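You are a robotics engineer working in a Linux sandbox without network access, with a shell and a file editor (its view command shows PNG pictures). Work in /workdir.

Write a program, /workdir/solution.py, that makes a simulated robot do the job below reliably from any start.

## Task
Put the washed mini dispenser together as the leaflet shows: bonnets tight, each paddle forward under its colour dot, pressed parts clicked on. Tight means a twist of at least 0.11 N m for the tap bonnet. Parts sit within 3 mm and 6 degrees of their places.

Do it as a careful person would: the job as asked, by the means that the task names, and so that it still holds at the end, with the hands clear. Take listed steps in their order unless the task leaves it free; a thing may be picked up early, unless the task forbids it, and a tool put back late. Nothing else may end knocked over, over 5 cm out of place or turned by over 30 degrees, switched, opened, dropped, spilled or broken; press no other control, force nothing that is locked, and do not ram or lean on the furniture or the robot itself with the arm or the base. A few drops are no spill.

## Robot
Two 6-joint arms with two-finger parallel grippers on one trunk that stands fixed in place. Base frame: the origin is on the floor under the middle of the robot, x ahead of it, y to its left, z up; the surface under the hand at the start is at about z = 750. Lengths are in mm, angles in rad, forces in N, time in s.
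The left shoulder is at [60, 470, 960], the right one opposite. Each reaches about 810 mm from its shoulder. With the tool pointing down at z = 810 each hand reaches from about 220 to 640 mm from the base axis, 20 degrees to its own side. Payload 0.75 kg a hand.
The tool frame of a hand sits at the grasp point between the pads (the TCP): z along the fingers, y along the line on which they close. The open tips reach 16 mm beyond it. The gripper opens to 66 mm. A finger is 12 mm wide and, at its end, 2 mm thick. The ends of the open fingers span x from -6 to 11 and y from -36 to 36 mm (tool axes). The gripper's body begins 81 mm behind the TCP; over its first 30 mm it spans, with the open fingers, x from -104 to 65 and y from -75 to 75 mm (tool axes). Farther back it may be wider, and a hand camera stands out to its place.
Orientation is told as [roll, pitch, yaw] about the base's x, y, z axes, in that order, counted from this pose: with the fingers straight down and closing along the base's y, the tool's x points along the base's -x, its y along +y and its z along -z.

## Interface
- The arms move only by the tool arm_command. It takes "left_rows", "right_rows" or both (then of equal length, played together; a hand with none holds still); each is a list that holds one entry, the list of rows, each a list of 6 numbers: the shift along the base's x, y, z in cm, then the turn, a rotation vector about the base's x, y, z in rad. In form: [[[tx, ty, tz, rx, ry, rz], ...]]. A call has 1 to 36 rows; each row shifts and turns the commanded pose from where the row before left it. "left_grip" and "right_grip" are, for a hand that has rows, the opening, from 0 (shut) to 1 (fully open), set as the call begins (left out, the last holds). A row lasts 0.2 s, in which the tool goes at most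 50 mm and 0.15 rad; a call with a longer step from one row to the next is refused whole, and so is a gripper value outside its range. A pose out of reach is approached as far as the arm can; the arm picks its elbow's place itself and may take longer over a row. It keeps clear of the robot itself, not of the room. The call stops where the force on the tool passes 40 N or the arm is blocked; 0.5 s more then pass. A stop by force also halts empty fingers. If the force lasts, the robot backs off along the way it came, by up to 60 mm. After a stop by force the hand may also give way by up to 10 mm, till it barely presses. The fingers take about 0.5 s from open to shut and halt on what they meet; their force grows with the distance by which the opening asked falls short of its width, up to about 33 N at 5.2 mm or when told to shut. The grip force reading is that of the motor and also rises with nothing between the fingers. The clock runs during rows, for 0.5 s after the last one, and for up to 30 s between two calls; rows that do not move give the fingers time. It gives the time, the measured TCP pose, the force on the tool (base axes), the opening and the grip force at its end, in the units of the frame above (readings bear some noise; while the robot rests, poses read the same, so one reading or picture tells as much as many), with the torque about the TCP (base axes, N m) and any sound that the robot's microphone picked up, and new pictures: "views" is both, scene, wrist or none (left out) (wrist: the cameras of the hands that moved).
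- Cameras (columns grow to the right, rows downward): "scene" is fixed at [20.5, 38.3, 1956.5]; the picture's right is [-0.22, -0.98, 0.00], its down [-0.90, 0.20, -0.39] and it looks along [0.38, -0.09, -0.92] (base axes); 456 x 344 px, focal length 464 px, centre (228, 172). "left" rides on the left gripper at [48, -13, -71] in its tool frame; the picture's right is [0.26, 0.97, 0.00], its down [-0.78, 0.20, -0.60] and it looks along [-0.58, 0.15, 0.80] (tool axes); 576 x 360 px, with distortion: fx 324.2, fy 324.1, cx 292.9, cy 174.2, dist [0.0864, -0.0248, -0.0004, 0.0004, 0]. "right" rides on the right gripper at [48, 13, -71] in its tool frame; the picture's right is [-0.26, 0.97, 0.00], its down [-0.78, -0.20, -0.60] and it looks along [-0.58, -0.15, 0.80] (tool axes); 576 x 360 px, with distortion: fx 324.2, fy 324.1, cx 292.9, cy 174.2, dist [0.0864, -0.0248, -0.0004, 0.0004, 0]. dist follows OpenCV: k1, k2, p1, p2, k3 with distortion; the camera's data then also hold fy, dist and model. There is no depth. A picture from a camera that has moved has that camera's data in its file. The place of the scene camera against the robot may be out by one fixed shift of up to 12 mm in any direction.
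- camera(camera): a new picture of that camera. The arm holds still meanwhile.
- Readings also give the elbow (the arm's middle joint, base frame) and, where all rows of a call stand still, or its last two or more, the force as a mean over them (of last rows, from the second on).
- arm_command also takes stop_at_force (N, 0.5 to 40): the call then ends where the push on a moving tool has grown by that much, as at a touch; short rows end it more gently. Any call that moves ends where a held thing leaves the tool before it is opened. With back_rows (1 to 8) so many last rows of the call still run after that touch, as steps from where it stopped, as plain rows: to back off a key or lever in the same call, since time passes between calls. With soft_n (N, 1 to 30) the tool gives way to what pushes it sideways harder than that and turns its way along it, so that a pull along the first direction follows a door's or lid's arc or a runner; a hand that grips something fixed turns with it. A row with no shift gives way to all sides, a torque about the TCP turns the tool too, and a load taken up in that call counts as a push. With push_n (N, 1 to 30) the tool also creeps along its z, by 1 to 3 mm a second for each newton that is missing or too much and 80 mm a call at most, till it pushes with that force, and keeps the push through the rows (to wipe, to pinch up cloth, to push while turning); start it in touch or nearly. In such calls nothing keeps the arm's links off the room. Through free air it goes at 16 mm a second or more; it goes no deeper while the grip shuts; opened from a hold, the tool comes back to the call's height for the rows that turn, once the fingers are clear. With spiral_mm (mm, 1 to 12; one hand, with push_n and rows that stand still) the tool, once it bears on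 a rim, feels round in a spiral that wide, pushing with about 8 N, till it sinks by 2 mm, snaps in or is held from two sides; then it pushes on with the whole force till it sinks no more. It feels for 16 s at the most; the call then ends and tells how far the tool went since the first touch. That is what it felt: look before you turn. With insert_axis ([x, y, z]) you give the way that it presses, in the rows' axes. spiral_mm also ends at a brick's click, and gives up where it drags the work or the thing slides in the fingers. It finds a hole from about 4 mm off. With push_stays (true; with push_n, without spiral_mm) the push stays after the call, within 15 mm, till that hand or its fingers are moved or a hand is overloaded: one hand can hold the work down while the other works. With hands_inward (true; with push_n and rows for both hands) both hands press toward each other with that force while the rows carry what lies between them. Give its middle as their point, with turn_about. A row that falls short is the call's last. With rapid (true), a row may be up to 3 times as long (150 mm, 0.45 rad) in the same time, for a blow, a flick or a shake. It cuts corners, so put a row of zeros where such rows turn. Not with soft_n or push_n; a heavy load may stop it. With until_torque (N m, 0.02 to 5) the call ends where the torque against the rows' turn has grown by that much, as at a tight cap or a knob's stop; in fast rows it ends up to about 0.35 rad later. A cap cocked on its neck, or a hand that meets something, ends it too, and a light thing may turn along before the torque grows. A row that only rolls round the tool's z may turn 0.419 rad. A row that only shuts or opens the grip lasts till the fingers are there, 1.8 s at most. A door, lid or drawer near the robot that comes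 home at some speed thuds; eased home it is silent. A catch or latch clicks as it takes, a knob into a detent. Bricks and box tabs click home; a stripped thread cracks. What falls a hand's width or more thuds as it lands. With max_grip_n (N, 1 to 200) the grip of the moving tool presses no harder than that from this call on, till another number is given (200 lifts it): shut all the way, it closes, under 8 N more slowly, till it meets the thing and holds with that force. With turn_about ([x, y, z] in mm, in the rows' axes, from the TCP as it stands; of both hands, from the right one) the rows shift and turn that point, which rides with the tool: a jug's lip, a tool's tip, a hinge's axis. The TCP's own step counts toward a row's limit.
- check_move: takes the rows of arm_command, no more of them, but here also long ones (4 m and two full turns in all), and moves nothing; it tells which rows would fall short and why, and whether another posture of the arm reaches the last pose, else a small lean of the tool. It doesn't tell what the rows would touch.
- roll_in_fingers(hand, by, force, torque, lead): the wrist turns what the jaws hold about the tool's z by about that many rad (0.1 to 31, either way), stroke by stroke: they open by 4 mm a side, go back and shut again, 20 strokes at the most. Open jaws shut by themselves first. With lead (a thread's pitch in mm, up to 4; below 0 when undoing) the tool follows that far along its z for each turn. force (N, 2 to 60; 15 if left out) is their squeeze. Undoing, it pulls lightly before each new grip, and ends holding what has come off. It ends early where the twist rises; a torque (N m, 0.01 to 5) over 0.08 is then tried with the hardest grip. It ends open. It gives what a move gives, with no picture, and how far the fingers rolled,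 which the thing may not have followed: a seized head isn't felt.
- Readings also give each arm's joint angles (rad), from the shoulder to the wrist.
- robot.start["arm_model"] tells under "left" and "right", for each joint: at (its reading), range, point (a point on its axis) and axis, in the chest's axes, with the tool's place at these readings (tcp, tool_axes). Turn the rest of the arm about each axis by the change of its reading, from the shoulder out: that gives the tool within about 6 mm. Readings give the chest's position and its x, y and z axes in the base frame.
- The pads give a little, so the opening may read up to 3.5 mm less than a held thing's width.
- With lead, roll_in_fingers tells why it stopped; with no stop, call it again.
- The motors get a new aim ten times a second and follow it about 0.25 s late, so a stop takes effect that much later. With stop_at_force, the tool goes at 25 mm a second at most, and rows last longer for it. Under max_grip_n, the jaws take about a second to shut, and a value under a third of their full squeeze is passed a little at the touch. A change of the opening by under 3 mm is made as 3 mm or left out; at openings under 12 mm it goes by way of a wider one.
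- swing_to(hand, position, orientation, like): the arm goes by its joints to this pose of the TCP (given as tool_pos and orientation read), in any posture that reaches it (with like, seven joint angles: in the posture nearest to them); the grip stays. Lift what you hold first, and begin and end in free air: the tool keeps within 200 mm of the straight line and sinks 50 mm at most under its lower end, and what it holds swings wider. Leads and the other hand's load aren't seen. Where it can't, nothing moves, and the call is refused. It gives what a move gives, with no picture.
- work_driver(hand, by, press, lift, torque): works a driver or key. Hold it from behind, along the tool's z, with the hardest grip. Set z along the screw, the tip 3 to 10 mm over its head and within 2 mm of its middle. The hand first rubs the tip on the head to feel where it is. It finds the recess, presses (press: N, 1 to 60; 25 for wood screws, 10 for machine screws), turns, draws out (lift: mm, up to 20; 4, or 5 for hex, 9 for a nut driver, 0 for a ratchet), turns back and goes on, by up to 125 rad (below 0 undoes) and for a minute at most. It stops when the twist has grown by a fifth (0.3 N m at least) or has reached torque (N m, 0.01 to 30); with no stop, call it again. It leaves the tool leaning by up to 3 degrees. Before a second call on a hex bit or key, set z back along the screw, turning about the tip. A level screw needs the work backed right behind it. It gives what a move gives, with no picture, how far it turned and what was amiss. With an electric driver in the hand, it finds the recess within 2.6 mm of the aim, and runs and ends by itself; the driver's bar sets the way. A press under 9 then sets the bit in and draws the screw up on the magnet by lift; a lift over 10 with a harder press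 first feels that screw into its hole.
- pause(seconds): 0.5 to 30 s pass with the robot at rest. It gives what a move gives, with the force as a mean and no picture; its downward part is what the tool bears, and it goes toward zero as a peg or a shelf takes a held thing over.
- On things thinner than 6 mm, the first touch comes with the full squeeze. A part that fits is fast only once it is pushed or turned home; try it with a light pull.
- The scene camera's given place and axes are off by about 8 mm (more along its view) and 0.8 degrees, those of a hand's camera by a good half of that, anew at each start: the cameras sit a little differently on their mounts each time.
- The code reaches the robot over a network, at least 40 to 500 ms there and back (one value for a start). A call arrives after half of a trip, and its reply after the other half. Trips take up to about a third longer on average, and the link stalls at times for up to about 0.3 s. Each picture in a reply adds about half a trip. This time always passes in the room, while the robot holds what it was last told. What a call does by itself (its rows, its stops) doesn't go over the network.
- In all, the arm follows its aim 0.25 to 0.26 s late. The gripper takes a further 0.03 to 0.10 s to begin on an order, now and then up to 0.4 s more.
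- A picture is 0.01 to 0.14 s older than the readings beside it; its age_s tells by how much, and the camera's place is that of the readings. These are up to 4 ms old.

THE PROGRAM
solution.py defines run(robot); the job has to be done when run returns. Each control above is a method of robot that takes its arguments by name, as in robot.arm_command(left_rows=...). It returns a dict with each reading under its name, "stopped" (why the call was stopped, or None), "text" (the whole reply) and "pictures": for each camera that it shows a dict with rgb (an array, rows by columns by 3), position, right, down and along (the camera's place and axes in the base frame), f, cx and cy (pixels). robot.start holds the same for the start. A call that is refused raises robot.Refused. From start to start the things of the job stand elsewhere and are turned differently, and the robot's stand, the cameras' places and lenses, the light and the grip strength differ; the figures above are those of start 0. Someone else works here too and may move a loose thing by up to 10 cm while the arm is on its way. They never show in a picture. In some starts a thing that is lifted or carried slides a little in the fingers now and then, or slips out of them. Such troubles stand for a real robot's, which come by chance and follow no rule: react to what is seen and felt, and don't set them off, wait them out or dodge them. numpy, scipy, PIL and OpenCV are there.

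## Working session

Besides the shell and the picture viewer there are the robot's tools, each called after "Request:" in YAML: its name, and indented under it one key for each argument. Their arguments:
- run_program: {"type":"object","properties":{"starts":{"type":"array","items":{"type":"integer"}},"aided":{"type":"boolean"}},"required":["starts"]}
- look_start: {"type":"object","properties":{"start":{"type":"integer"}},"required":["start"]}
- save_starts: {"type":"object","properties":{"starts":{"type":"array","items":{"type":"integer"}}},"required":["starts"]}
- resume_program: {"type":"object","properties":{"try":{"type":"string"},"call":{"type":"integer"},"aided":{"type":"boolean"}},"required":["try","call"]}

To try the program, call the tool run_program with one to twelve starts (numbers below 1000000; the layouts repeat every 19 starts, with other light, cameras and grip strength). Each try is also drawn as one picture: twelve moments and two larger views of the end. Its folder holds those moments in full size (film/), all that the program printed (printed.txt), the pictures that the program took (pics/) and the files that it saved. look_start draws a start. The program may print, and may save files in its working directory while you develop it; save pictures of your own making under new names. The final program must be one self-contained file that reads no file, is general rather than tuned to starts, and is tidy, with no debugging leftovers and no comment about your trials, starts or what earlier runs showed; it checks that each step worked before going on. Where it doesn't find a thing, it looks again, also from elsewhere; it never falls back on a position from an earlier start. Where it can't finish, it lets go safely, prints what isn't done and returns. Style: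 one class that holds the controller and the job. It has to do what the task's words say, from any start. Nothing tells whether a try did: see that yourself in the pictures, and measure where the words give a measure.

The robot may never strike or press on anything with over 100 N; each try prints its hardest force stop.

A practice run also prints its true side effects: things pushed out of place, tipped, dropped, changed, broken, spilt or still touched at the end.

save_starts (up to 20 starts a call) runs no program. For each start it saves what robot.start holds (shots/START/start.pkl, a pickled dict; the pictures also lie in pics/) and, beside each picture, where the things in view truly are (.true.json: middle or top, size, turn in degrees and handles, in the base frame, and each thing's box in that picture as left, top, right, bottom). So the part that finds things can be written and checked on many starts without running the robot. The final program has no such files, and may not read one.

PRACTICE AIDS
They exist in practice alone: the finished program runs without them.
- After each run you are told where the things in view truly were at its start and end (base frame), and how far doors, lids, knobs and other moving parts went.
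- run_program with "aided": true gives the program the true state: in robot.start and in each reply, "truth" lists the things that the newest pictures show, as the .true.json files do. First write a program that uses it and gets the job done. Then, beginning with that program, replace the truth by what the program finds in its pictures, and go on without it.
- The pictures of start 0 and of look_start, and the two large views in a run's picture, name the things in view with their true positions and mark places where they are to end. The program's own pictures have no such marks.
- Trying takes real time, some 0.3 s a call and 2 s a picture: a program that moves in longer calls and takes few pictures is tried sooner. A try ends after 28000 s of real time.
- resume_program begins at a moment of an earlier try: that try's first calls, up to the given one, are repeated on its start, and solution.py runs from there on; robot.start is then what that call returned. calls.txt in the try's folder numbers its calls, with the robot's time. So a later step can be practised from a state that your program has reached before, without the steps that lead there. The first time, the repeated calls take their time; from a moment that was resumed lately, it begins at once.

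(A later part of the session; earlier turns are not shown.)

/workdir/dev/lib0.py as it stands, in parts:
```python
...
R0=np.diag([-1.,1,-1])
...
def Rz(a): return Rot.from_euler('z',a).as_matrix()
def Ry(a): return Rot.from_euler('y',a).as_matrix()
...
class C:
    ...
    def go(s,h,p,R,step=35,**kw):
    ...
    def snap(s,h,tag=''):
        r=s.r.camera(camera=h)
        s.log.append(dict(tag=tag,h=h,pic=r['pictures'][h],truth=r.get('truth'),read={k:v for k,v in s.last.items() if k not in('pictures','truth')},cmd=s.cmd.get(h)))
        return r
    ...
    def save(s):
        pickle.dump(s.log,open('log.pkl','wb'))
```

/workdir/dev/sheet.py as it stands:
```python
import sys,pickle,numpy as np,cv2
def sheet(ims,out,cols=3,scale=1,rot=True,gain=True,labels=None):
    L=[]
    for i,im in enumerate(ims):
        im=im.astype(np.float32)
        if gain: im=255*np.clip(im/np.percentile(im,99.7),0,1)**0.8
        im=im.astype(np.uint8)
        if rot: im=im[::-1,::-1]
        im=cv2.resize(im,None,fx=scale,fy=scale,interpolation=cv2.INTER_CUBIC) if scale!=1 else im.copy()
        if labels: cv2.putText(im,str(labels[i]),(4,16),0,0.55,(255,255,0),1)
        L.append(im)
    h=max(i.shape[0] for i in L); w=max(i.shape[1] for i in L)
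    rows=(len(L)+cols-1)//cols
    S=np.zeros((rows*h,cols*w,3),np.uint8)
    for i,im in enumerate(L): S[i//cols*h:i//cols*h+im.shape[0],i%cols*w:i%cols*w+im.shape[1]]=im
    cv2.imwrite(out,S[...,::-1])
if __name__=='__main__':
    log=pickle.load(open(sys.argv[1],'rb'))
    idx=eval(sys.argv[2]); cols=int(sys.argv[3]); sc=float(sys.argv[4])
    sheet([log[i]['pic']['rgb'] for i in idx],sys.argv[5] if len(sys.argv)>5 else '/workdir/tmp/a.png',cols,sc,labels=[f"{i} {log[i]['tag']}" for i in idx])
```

View /workdir/tmp/a.png

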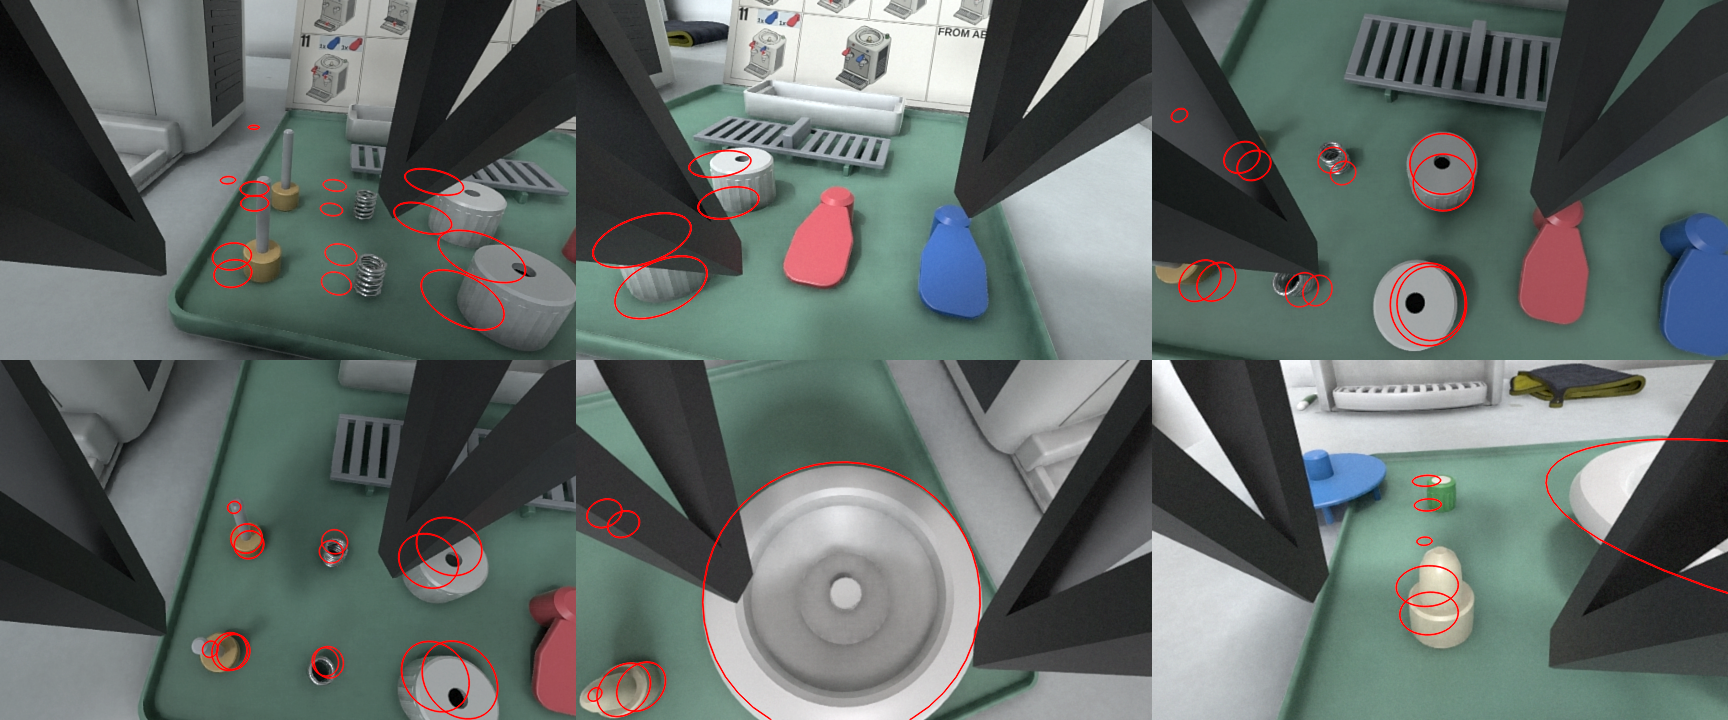

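```bash
cd /workdir/dev; cat > crop.py <<'EOF'
import sys,pickle,numpy as np,cv2
def crop(rgb,x0,y0,w,h,s,gain=True):
    im=rgb[::-1,::-1][y0:y0+h,x0:x0+w].astype(np.float32)
    if gain: im=255*np.clip(im/np.percentile(im,99.8),0,1)**0.85
    im=cv2.resize(im.astype(np.uint8),None,fx=s,fy=s,interpolation=cv2.INTER_CUBIC)
    st=20 if s<5 else 10
    for x in range((x0+st-1)//st*st,x0+w,st):
        X=int((x-x0+.5)*s); cv2.line(im,(X,0),(X,6),(255,255,0),1); cv2.putText(im,str(x),(X-10,17),0,0.35,(255,255,0),1)
    for y in range((y0+st-1)//st*st,y0+h,st):
        Y=int((y-y0+.5)*s); cv2.line(im,(0,Y),(6,Y),(255,255,0),1); cv2.putText(im,str(y),(8,Y+4),0,0.35,(255,255,0),1)
    return im
def tile(L,cols,out='/workdir/tmp/a.png'):
    h=max(i.shape[0] for i in L); w=max(i.shape[1] for i in L)
    rows=(len(L)+cols-1)//cols
    S=np.zeros((rows*h,cols*w,3),np.uint8)
    for i,im in enumerate(L): S[i//cols*h:i//cols*h+im.shape[0],i%cols*w:i%cols*w+im.shape[1]]=im
    cv2.imwrite(out,S[...,::-1])
EOF
python3 -c "
from crop import *
log=pickle.load(open('../runs/004_start0/log.pkl','rb'))
g=lambda i:log[i]['pic']['rgb']
tile([crop(g(8),220,130,200,170,4),crop(g(9),215,175,265,185,3),crop(g(3),100,110,280,250,3),crop(g(7),140,100,270,250,3)],2)
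"
```

```text
(no output)
```

View /workdir/tmp/a.png

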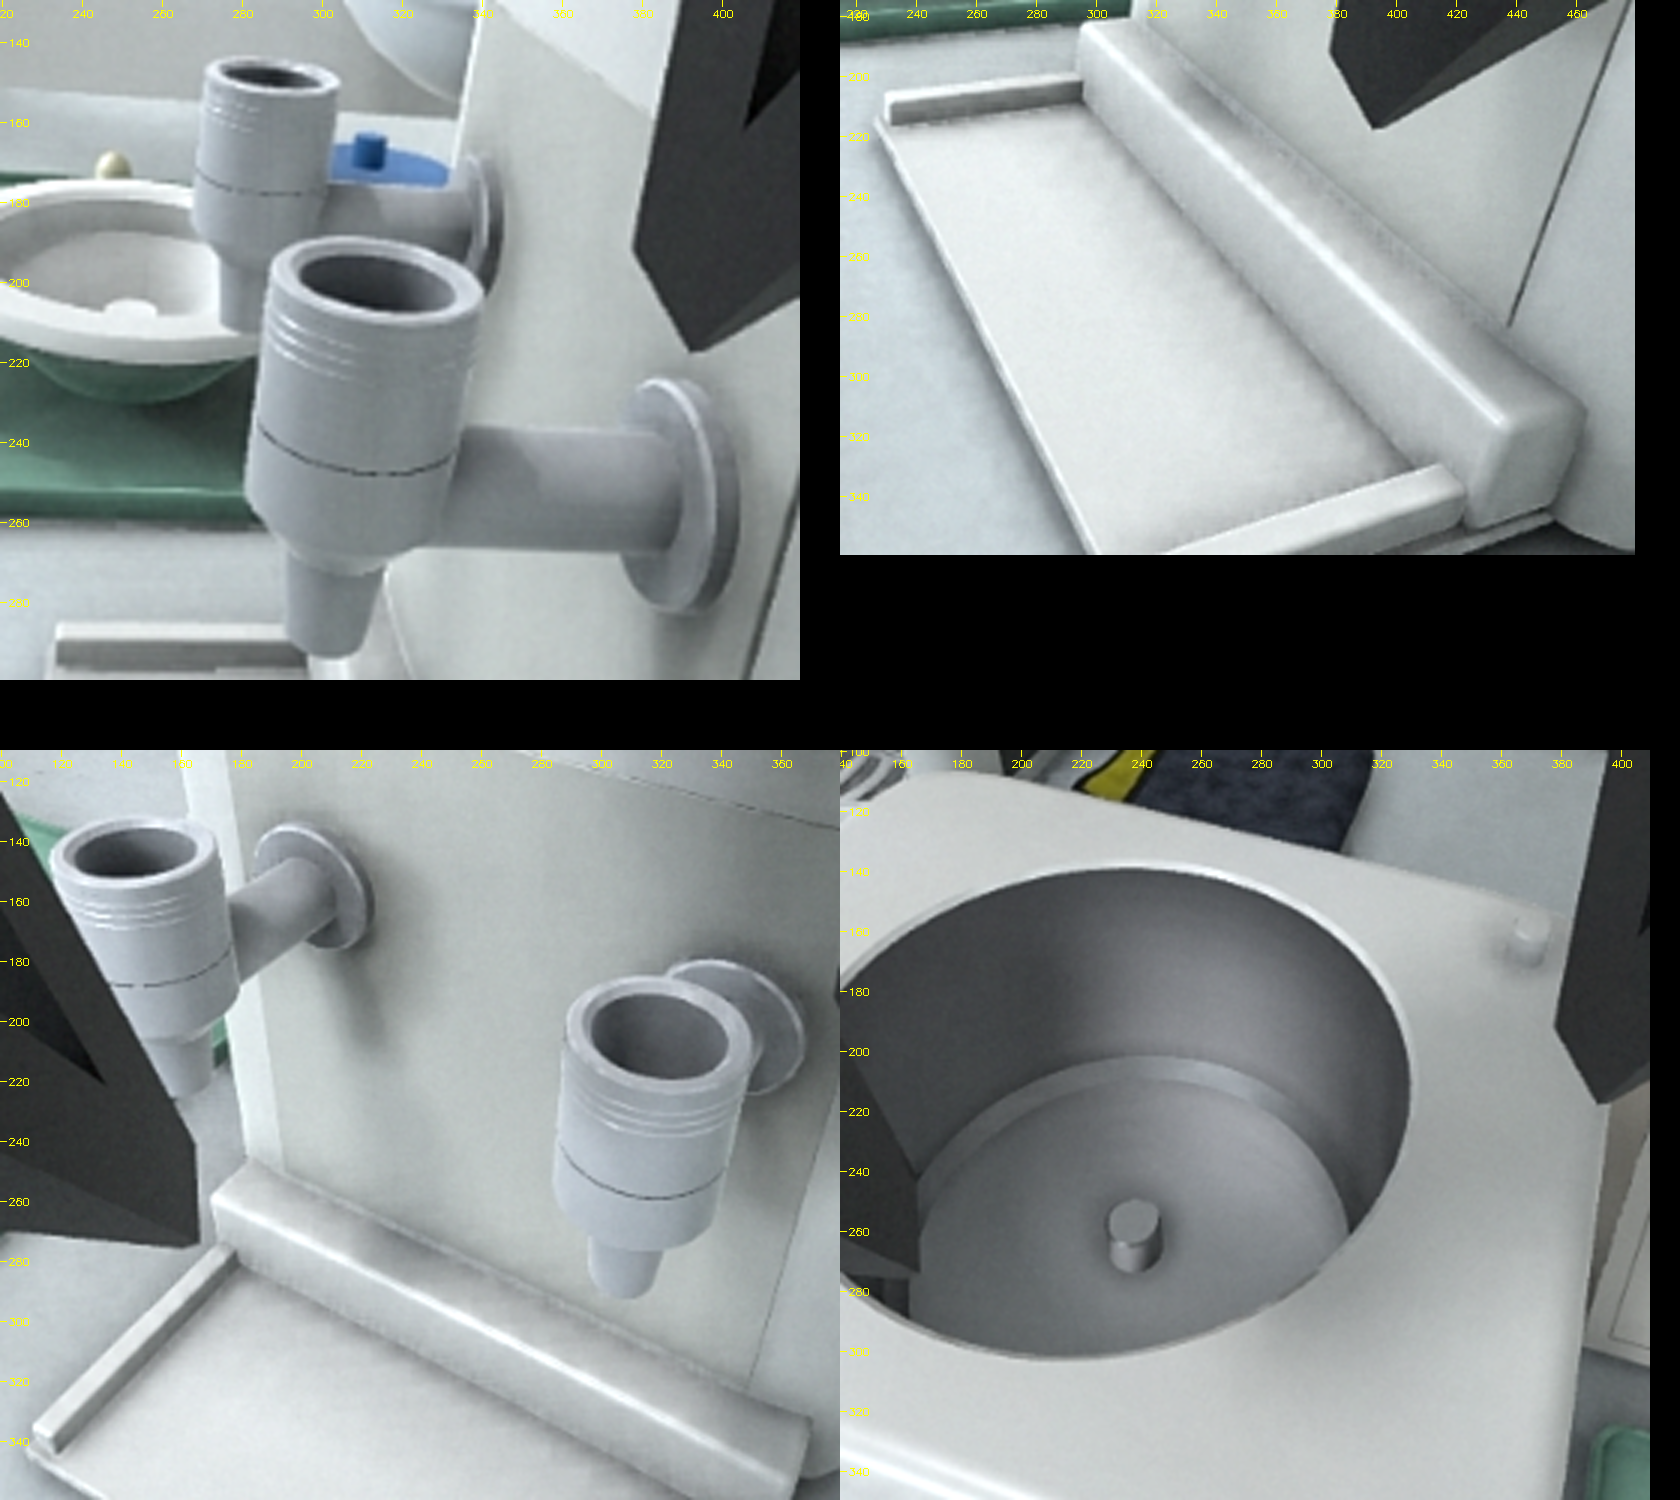

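```bash
cd /workdir; cat >> dev/lib0.py <<'EOF'
import cv2
def rv(w): return cv2.Rodrigues(np.asarray(w,float))[0]
def lg(R): return Rot.from_matrix(R).as_rotvec()
J=[0,1,3,4,5,6]
class Arm:
    def __init__(s,start,h):
        m=start['arm_model'][h]; o=np.array([0,0,960.])
        s.at=np.array(m['at'])[J]; s.pt=np.array(m['point'])[J]+o; s.ax=np.array(m['axis'])[J]
        s.ax/=np.linalg.norm(s.ax,axis=1)[:,None]
        s.tcp=np.array(m['tcp'])+o; u,_,v=np.linalg.svd(np.array(m['tool_axes']).T); s.R=u@v
        s.rng=np.array(m['range'])[J]
    def fk(s,q):
        R=np.eye(3); t=np.zeros(3); P=[];A=[]
        for i in range(6):
            P.append(R@s.pt[i]+t); A.append(R@s.ax[i])
            r=rv(s.ax[i]*(q[i]-s.at[i])); t=t+R@(s.pt[i]-r@s.pt[i]); R=R@r
        return R@s.tcp+t,R@s.R,np.array(P),np.array(A)
    def ik(s,p,R,q):
        q=np.array(q,float)
        for _ in range(60):
            p1,R1,P,A=s.fk(q); e=np.r_[p-p1,200*lg(R@R1.T)]
            if np.linalg.norm(e)<0.02: break
            Jm=np.vstack([np.cross(A,p1-P).T,200*A.T])
            d=np.linalg.solve(Jm.T@Jm+25*np.eye(6),Jm.T@e); d*=min(1,0.3/np.abs(d).max())
            q=np.clip(q+d,s.rng[:,0]+0.03,s.rng[:,1]-0.03); q[2]=max(q[2],0.35)
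        return q,np.linalg.norm(e)
def lookpose(c,h,target,dist,elev,az,v=-0.15,roll=0):
    cc,A=c.cam[h]
    u=-0.05 if h=='right' else 0.05
    ray=A@np.array([u,v,1.]); ray/=np.linalg.norm(ray)
    d=np.array([np.cos(elev)*np.cos(az),np.cos(elev)*np.sin(az),-np.sin(elev)])
    rd=R0@ray
    pitch=np.arcsin(-rd[2])-elev
    Rt=rv(d*roll)@Rz(az)@Ry(-pitch)@Rz(-np.arctan2(rd[1],rd[0]))@R0
    return np.array(target)-dist*d-Rt@cc,Rt
BODY=np.array([[x,y,z] for x in(-104,-20,65) for y in (-75,0,75) for z in(-81,-140)]+[[0,36,16],[0,-36,16],[0,50,-30],[0,-50,-30],[60,0,-60],[0,0,-200]],float)
def clear(p,R,D,m=30):
    X=p+BODY@R.T-D
    if X[:,2].min()<85: return False
    for lo,hi in (([-58,-100,0],[126,100,245]),([-115,-70,100],[-50,70,165])):
        if (np.linalg.norm(np.maximum(0,np.maximum(lo-X,X-hi)),axis=1)<m).any(): return False
    if (X[:,0]>130).any(): return False
    return True
def pathok(arm,q,p0,R0_,p,R,D):
    w=lg(R@R0_.T)
    for t in np.linspace(0,1,12)[1:]:
        pp=p0+t*(p-p0); RR=rv(w*t)@R0_
        if not clear(pp,RR,D): return None
        q,e=arm.ik(pp,RR,q)
        if e>1 or q[4]<0.3: return None
    return q
EOF
cat dev/lib0.py > solution.py; cat >> solution.py <<'EOF'
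def run(robot):
    c=C(robot)
    t0=time.time()
    D=np.array([t for t in robot.start['truth'] if t['name']=='mini dispenser'][0]['centre']); D[2]=750
    print(D)
    c.go('left',[330,150,1100],R0)
    c.go('right',[300,-330,1080],R0)
    p,R=lookpose(c,'right',[330,150,1170],330,0.0,1.3)
    c.go('right',p,R); c.snap('right','gripper')
    c.go('left',[330,150,1100],Rz(1.3)@R0); c.snap('right','gripper')
    c.go('left',[330,150,1100],Rz(-0.25)@R0,left_grip=0.2); c.snap('right','gripper');c.snap('left','fingers')
    c.go('left',[300,330,1080],R0,left_grip=1)
    rng=np.random.default_rng(int(D[0]))
    for h,N in (('right',44),('left',14)):
        arm=Arm(robot.start,h)
        c.go(h,[270,-220 if h=='right' else 120,1080],R0)
        n=0
        for it in range(4000):
            tg=D+[rng.uniform(-110,-20),rng.uniform(-50,50),rng.uniform(60,220)]
            p,R=lookpose(c,h,tg,rng.uniform(120,300),rng.uniform(0.45,1.5),rng.uniform(-0.3,1.2)*(1 if h=='right' else -1),roll=rng.uniform(-0.4,0.4))
            if not clear(p,R,D): continue
            if np.linalg.norm(p-c.cmd[h][0])>200: continue
            q=pathok(arm,np.array(c.last[h+'_joint angles'])[J],*c.cmd[h],p,R,D)
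            if q is None: continue
            c.go(h,p,R); c.snap(h,'cal'); c.log[-1]['qcmd']=q; n+=1
            if n>=N: break
        p,R=c.cmd[h]; c.go(h,[p[0]-30,p[1],max(p[2],1050)],R)
        c.go(h,[300,-380 if h=='right' else 330,1080],R0)
    c.log[0]['start']={k:v for k,v in robot.start.items()}
    c.save()
    print(time.time()-t0)
EOF
```

```text
(no output)
```

Request:
run_program:
  starts: [0,11]
  aided: true

```text
start 0: the program ran to its end; ended at 161 s after 132 calls; force stops 0; side effects: none; picture: runs/005_start0/film.png
truly, at the start (base frame, mm): mini dispenser middle [501.0, -90.0, 870.0], turned -90.0 degrees; bottle collar middle [400.0, 160.0, 778.0], turned -90.0 degrees; tap plunger middle [343.0, -273.0, 780.0], turned -90.0 degrees; tap spring middle [343.0, -323.0, 763.0], turned -90.0 degrees; tap plunger middle [405.0, -273.0, 780.0], turned -90.0 degrees; tap spring middle [405.0, -323.0, 763.0], turned -90.0 degrees; drip pan middle [563.0, -385.0, 766.0], turned -90.0 degrees; drip grille middle [477.0, -385.0, 769.0], turned -90.0 degrees; tank baffle middle [534.0, 372.0, 770.0], turned 73.0 degrees; bottle spike middle [395.0, 295.0, 773.0], turned -90.0 degrees; air filter middle [505.0, 285.0, 764.0], turned -90.0 degrees; tap bonnet middle [343.0, -379.0, 767.0], turned -90.0 degrees; red paddle middle [375.0, -437.0, 764.0], turned -90.0 degrees; tap bonnet middle [405.0, -379.0, 767.0], turned -90.0 degrees; blue paddle middle [375.0, -497.0, 764.0], turned -90.0 degrees; parts tray middle [455.0, 205.0, 756.0], turned -90.0 degrees
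truly, at the end (base frame, mm): mini dispenser middle [501.0, -90.0, 870.0], turned -90.0 degrees; bottle collar middle [400.0, 160.0, 778.0], turned -90.0 degrees; tap plunger middle [343.0, -273.0, 780.0], turned -90.0 degrees; tap spring middle [343.0, -323.0, 763.0], turned -90.0 degrees; tap plunger middle [405.0, -273.0, 780.0], turned -90.0 degrees; tap spring middle [405.0, -323.0, 763.0], turned -90.0 degrees; drip pan middle [563.0, -385.0, 766.0], turned -90.0 degrees; drip grille middle [477.0, -385.0, 769.0], turned -90.0 degrees; tank baffle middle [534.0, 372.0, 770.0], turned 73.0 degrees; bottle spike middle [395.0, 295.0, 773.0], turned -90.0 degrees; air filter middle [505.0, 285.0, 764.0], turned -90.0 degrees; tap bonnet middle [343.0, -379.0, 767.0], turned -90.0 degrees; red paddle middle [375.0, -437.0, 764.0], turned -90.0 degrees; tap bonnet middle [405.0, -379.0, 767.0], turned -90.0 degrees; blue paddle middle [375.0, -497.0, 764.0], turned -90.0 degrees; parts tray middle [455.0, -385.0, 756.0], turned -90.0 degrees
]
left go [ 270.  120. 1080.] err [-3.   3.2  7.1] [-0.01  -0.002 -0.   ] None [-4.9, 9.9, -7.2] [1.031, 0.152, 0.0, 1.286, 0.003, 1.693, 1.031]
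left go [339.3  -3.4 940.6] err [-2.4  5.6  5.2] [ 0.002  0.027 -0.004] None [-6.9, 11.9, -1.6] [1.073, 0.506, 0.0, 1.251, -0.112, 1.129, -0.033]
left go [347.3  33.9 985.7] err [-2.6 -0.1 -9.7] [ 0.027  0.039 -0.015] None [4.5, -11.9, 0.8] [1.068, 0.257, 0.0, 1.62, -0.29, 0.754, 0.04]
left go [ 373.9  -36.2 1037.3] err [-2.4  1.9  3.5] [-0.005  0.021 -0.009] None [-10.5, 16.9, -7.5] [1.038, 0.675, 0.0, 0.653, -0.063, 1.47, -0.122]
left go [ 287.4  -52.3 1012.8] err [-0.9  1.2  5.2] [-0.005  0.005 -0.006] None [0.3, -3.4, 3.6] [1.229, 0.775, 0.0, 0.529, -0.194, 1.707, 0.798]
left go [306.7 -64.4 952.6] err [-1.7  1.3  8.2] [-0.017  0.008 -0.002] None [0.8, -3.8, 4.4] [1.227, 0.836, 0.0, 0.616, -0.258, 1.566, 0.728]
left go [ 287.6  -45.3 1039. ] err [ -0.9  -2.1 -15.2] [ 0.027  0.021 -0.004] None [6.5, -17.9, 5.5] [1.22, 0.562, 0.0, 0.908, -0.182, 1.393, 0.531]
left go [342.8 -15.7 968.9] err [ -3.4   0.5 -10.8] [ 0.025  0.023 -0.016] None [5.2, -12.9, 1.6] [1.199, 0.536, 0.0, 1.227, -0.487, 1.124, 0.714]
left go [ 390.2   56.8 1022.8] err [ -1.7   2.4 -12.4] [ 0.026  0.044 -0.005] None [-2.5, 2.3, -5.8] [0.867, 0.403, 0.0, 1.201, 0.08, 1.267, -0.414]
left go [ 321.8  -11.1 1012.3] err [-2.1  2.6  0.4] [ 0.005  0.022 -0.008] None [0.7, -1.5, 1.4] [1.192, 0.401, 0.0, 1.25, -0.36, 1.14, 0.145]
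left go [ 317.7  -55.8 1008. ] err [-2.1  4.5  2.2] [-0.001  0.014 -0.015] None [-2.3, 10.7, -1.5] [1.25, 0.548, 0.0, 1.038, -0.433, 1.21, 0.642]
left go [318.8 -17.2 952.7] err [-3.2  0.3 -2.7] [ 0.002  0.02  -0.011] None [1.8, -8.2, 1.5] [1.244, 0.548, 0.0, 1.222, -0.482, 1.182, 0.539]
left go [ 357.6  -16.2 1109.4] err [-1.1  2.   3.2] [ 0.004  0.021 -0.007] None [-9.2, 15.1, -9.0] [1.042, 0.661, 0.0, 0.429, -0.059, 1.691, -0.386]
left go [336.9 -54.7 992.3] err [  2.    2.4 -17.2] [ 0.036  0.041 -0.01 ] None [6.4, -14.0, 0.6] [1.117, 0.475, 0.0, 1.29, -0.148, 0.813, -0.319]
left go [ 366.    46.5 1048.7] err [ 1.6 -2.8 -9.7] [ 0.025  0.046 -0.006] None [6.1, -12.1, 3.1] [1.018, 0.298, 0.0, 1.307, -0.211, 1.129, -0.485]
left go [ 336.    46.5 1050. ] err [ 2.2 -1.3 -7.4] [ 0.028  0.044 -0.007] None [6.6, -11.5, 2.8] [1.077, 0.243, 0.0, 1.377, -0.243, 1.131, -0.419]
left go [ 300.  330. 1080.] err [ 2.6 -2.   3.8] [-0.005  0.005 -0.007] None [7.5, -5.0, 4.1] [0.525, -0.253, 0.0, 1.765, 0.007, 1.634, 0.517]
188.4185085296631

start 11: the program ran to its end; ended at 205 s after 132 calls; force stops 0; side effects: none; picture: runs/005_start11/film.png
truly, at the start (base frame, mm): mini dispenser middle [451.0, -90.0, 870.0], turned -90.0 degrees; bottle collar middle [348.0, 163.0, 778.0], turned -90.0 degrees; tap plunger middle [307.0, -261.0, 780.0], turned -92.0 degrees; tap plunger middle [369.0, -262.0, 780.0], turned -92.0 degrees; tap spring middle [367.0, -312.0, 763.0], turned -92.0 degrees; drip pan middle [523.0, -379.0, 766.0], turned -92.0 degrees; drip grille middle [437.0, -377.0, 769.0], turned -92.0 degrees; tank baffle middle [526.0, 277.0, 771.0], turned 0.0 degrees; bottle spike middle [342.0, 298.0, 773.0], turned -90.0 degrees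; air filter middle [452.0, 289.0, 764.0], turned -90.0 degrees; tap bonnet middle [303.0, -366.0, 767.0], turned -92.0 degrees; red paddle middle [334.0, -425.0, 764.0], turned -92.0 degrees; tap bonnet middle [365.0, -368.0, 767.0], turned -92.0 degrees; blue paddle middle [332.0, -485.0, 764.0], turned -92.0 degrees; parts tray middle [415.0, -376.0, 756.0], turned -92.0 degrees; red hot water paddle middle [754.0, 351.0, 950.0], turned to -0.0 degrees (shut 0.0, open 20.0)
truly, at the end (base frame, mm): mini dispenser middle [451.0, -90.0, 870.0], turned -90.0 degrees; bottle collar middle [348.0, 163.0, 778.0], turned -90.0 degrees; tap plunger middle [307.0, -261.0, 780.0], turned -92.0 degrees; tap plunger middle [369.0, -262.0, 780.0], turned -92.0 degrees; tap spring middle [367.0, -312.0, 763.0], turned -92.0 degrees; drip pan middle [523.0, -379.0, 766.0], turned -92.0 degrees; drip grille middle [437.0, -377.0, 769.0], turned -92.0 degrees; tank baffle middle [526.0, 277.0, 771.0], turned 0.0 degrees; bottle spike middle [342.0, 298.0, 773.0], turned -90.0 degrees; air filter middle [452.0, 289.0, 764.0], turned -90.0 degrees; tap bonnet middle [303.0, -366.0, 767.0], turned -92.0 degrees; red paddle middle [334.0, -425.0, 764.0], turned -92.0 degrees; tap bonnet middle [365.0, -368.0, 767.0], turned -92.0 degrees; blue paddle middle [332.0, -485.0, 764.0], turned -92.0 degrees; parts tray middle [415.0, -376.0, 756.0], turned -92.0 degrees; parts tray middle [403.0, 209.0, 756.0], turned -90.0 degrees
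truly, parts that move: red hot water paddle turns from 0 (shut) to 20 (open) degrees: -0 at the start, -0 to -0 on the way, -0 at the end
left go [ 270.  120. 1080.] err [-3.4  1.9  0.6] [ 0.01  -0.011 -0.003] None [-4.9, 9.4, -6.1] [1.042, 0.164, 0.0, 1.293, -0.014, 1.689, 1.037]
left go [306.1  29.3 989.9] err [-3.5  0.2  4.2] [-0.007 -0.007  0.003] None [-0.4, -1.5, 5.0] [1.075, 0.225, 0.0, 1.56, -0.023, 0.916, 0.164]
left go [ 279.5   -5.7 1027.5] err [-1.5  1.7 -1.8] [0.001 0.004 0.002] None [-3.8, 13.8, -4.9] [1.292, 0.442, 0.0, 1.129, -0.412, 1.4, 0.171]
left go [269.1 -81.6 941.7] err [-3.1  1.8 -4.8] [ 0.01  -0.    -0.003] None [-2.2, 15.7, -0.9] [1.379, 0.761, 0.0, 0.901, -0.525, 1.34, 0.754]
left go [ 320.6    3.8 1000.7] err [ -1.9  -2.9 -19.5] [ 0.023  0.01  -0.004] None [4.7, -11.3, 0.1] [1.162, 0.539, 0.0, 1.082, -0.265, 1.381, -0.037]
left go [ 303.8  -32.9 1003.6] err [ -1.6   0.2 -16.1] [ 0.029  0.013 -0.   ] None [3.2, -5.3, 0.7] [1.222, 0.536, 0.0, 1.087, -0.297, 1.262, 0.087]
left go [ 191.5 -105.2  928.9] err [-1.5  3.9 -3.9] [ 0.013 -0.009  0.006] None [0.2, 13.8, -1.1] [1.517, 0.667, 0.0, 1.134, -0.586, 1.107, 1.485]
left go [ 308.    -5.8 1036.2] err [-3.1 -0.6 -1.8] [-0.002 -0.002  0.003] None [-10.3, 17.2, -8.1] [1.047, 0.693, 0.0, 0.607, 0.136, 1.798, -0.133]
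left go [215.6  22.7 978.7] err [  0.3  -1.8 -14.6] [0.026 0.007 0.   ] None [2.6, -10.8, 0.6] [1.415, 0.293, 0.0, 1.58, -0.492, 1.112, 0.325]
left go [232.3   8.4 999.9] err [ -3.2  -1.7 -15.5] [ 0.032  0.004 -0.007] None [1.5, -10.7, 0.4] [1.391, 0.26, 0.0, 1.58, -0.513, 1.016, 0.728]
left go [261.1  13.7 968.6] err [ -4.4  -0.  -11.2] [ 0.017  0.006 -0.005] None [2.3, -8.7, 1.8] [1.269, 0.255, 0.0, 1.662, -0.358, 0.838, 0.093]
left go [ 264.   -47.9 1054.9] err [-3.   0.7 -1.7] [ 0.005 -0.002 -0.011] None [-1.4, 12.7, -4.6] [1.389, 0.48, 0.0, 1.037, -0.564, 1.342, 0.672]
left go [ 297.2  -22.7 1022.9] err [-3.4  0.5 -2.4] [ 0.001 -0.001  0.011] None [-9.4, 16.2, -6.4] [1.089, 0.799, 0.0, 0.457, 0.112, 1.869, -0.065]
left go [ 261.4  -44.  1005. ] err [-3.5  1.2 -2.8] [ 0.002 -0.003 -0.004] None [-3.4, 18.6, -5.4] [1.356, 0.703, 0.0, 0.757, -0.436, 1.644, 0.599]
left go [ 294.2   49.8 1010. ] err [ -3.   -2.2 -14.5] [0.019 0.012 0.003] None [4.4, -9.1, 1.2] [1.068, 0.19, 0.0, 1.588, 0.007, 0.99, -0.122]
left go [ 264.2   49.8 1050. ] err [ -1.5   0.3 -19. ] [0.027 0.017 0.005] None [1.7, -0.1, -4.8] [1.127, 0.126, 0.0, 1.555, -0.017, 1.096, -0.052]
left go [ 300.  330. 1080.] err [ 0.5 -3.2 -3.5] [ 0.016  0.005 -0.   ] None [4.0, -3.3, 1.1] [0.545, -0.253, 0.0, 1.787, -0.01, 1.62, 0.543]
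214.93499207496643
```

```bash
cd /workdir; ls runs; for d in runs/005* runs/006*; do tail -1 $d/printed.txt; done; python3 dev/sheet.py runs/005*/log.pkl "range(0,4)" 2 1.4;  python3 dev/sheet.py runs/005*/log.pkl "range(4,62)" 8 0.4 tmp/b.png
```

```text
002_start1
003_start0
004_start0
005_start0
005_start11
188.4185085296631
214.93499207496643tail: cannot open 'runs/006*/printed.txt' for reading: No such file or directory
Traceback (most recent call last):
  File "/workdir/dev/sheet.py", line 19, in <module>
    idx=eval(sys.argv[2]); cols=int(sys.argv[3]); sc=float(sys.argv[4])
  File "<string>", line 1
    runs/005_start11/log.pkl
            ^
SyntaxError: invalid decimal literal
Traceback (most recent call last):
  File "/workdir/dev/sheet.py", line 19, in <module>
    idx=eval(sys.argv[2]); cols=int(sys.argv[3]); sc=float(sys.argv[4])
  File "<string>", line 1
    runs/005_start11/log.pkl
            ^
SyntaxError: invalid decimal literal
```

View /workdir/tmp/a.png

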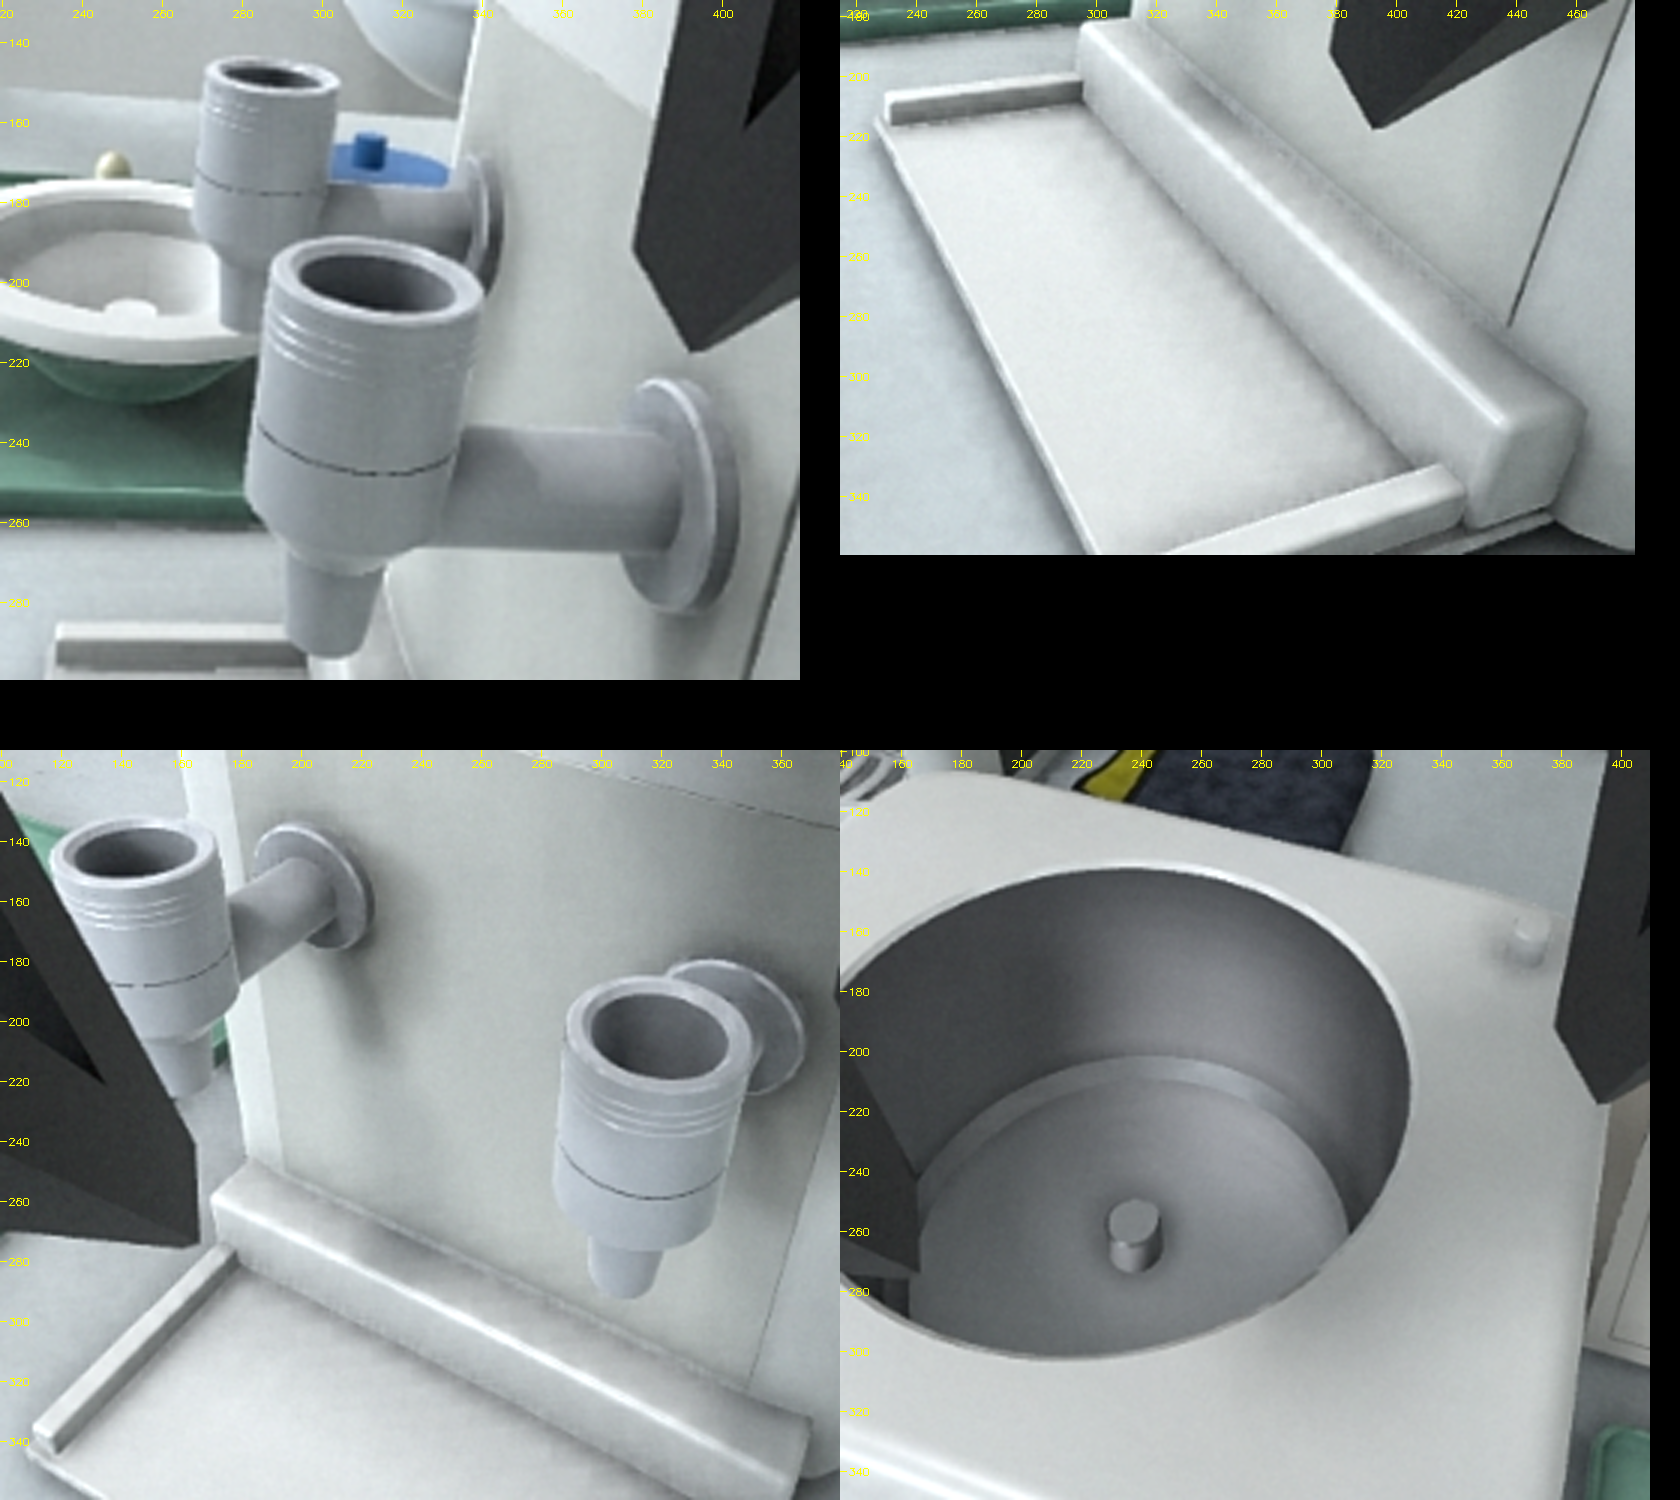

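View /workdir/tmp/b.png

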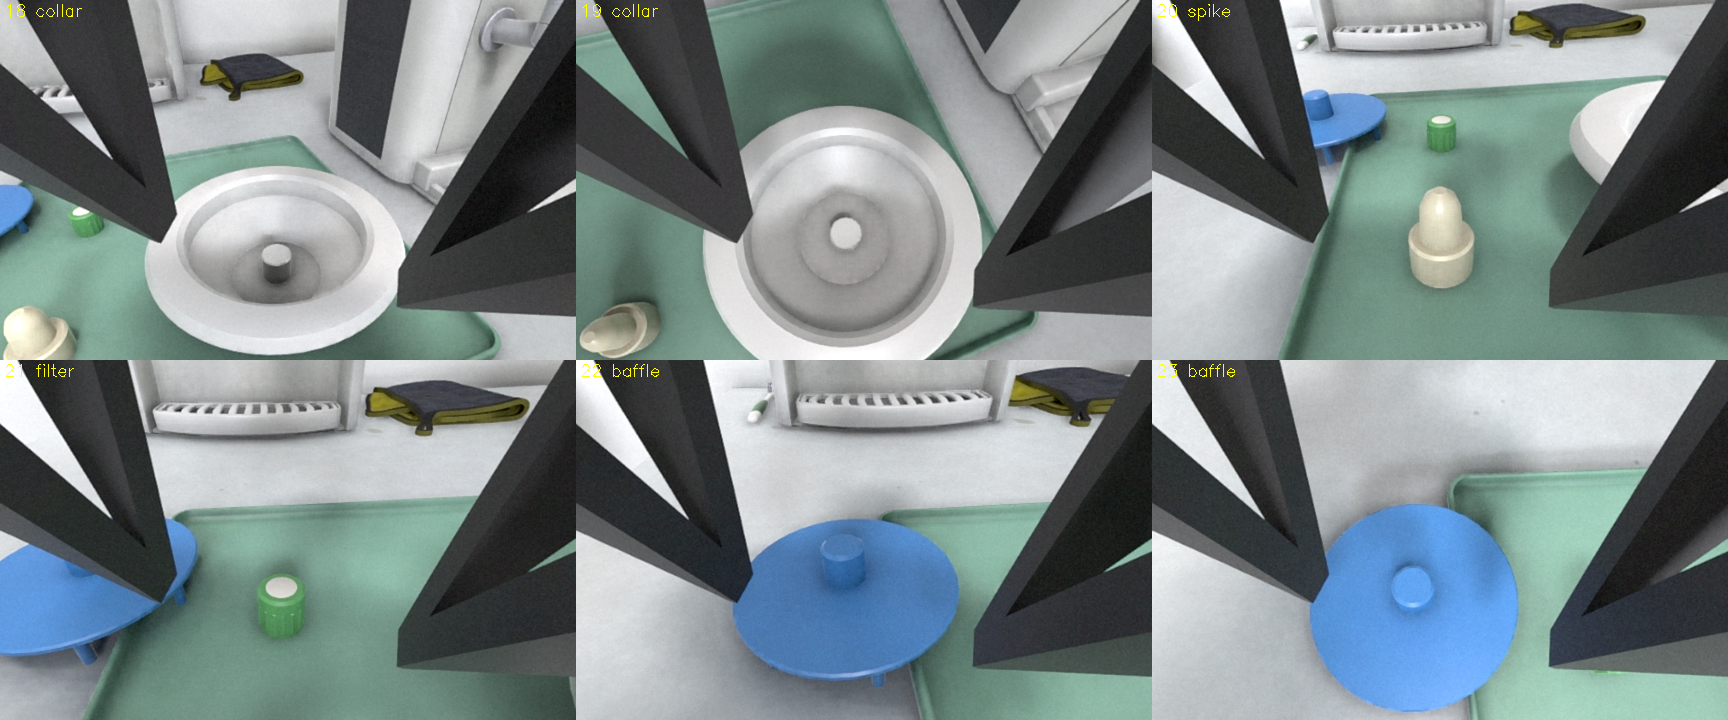

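```bash
cd /workdir; python3 dev/sheet.py runs/005_start0/log.pkl "range(0,4)" 2 1.2;  python3 dev/sheet.py runs/005_start0/log.pkl "range(4,52)" 8 0.36 tmp/b.png
```

```text
(no output)
```

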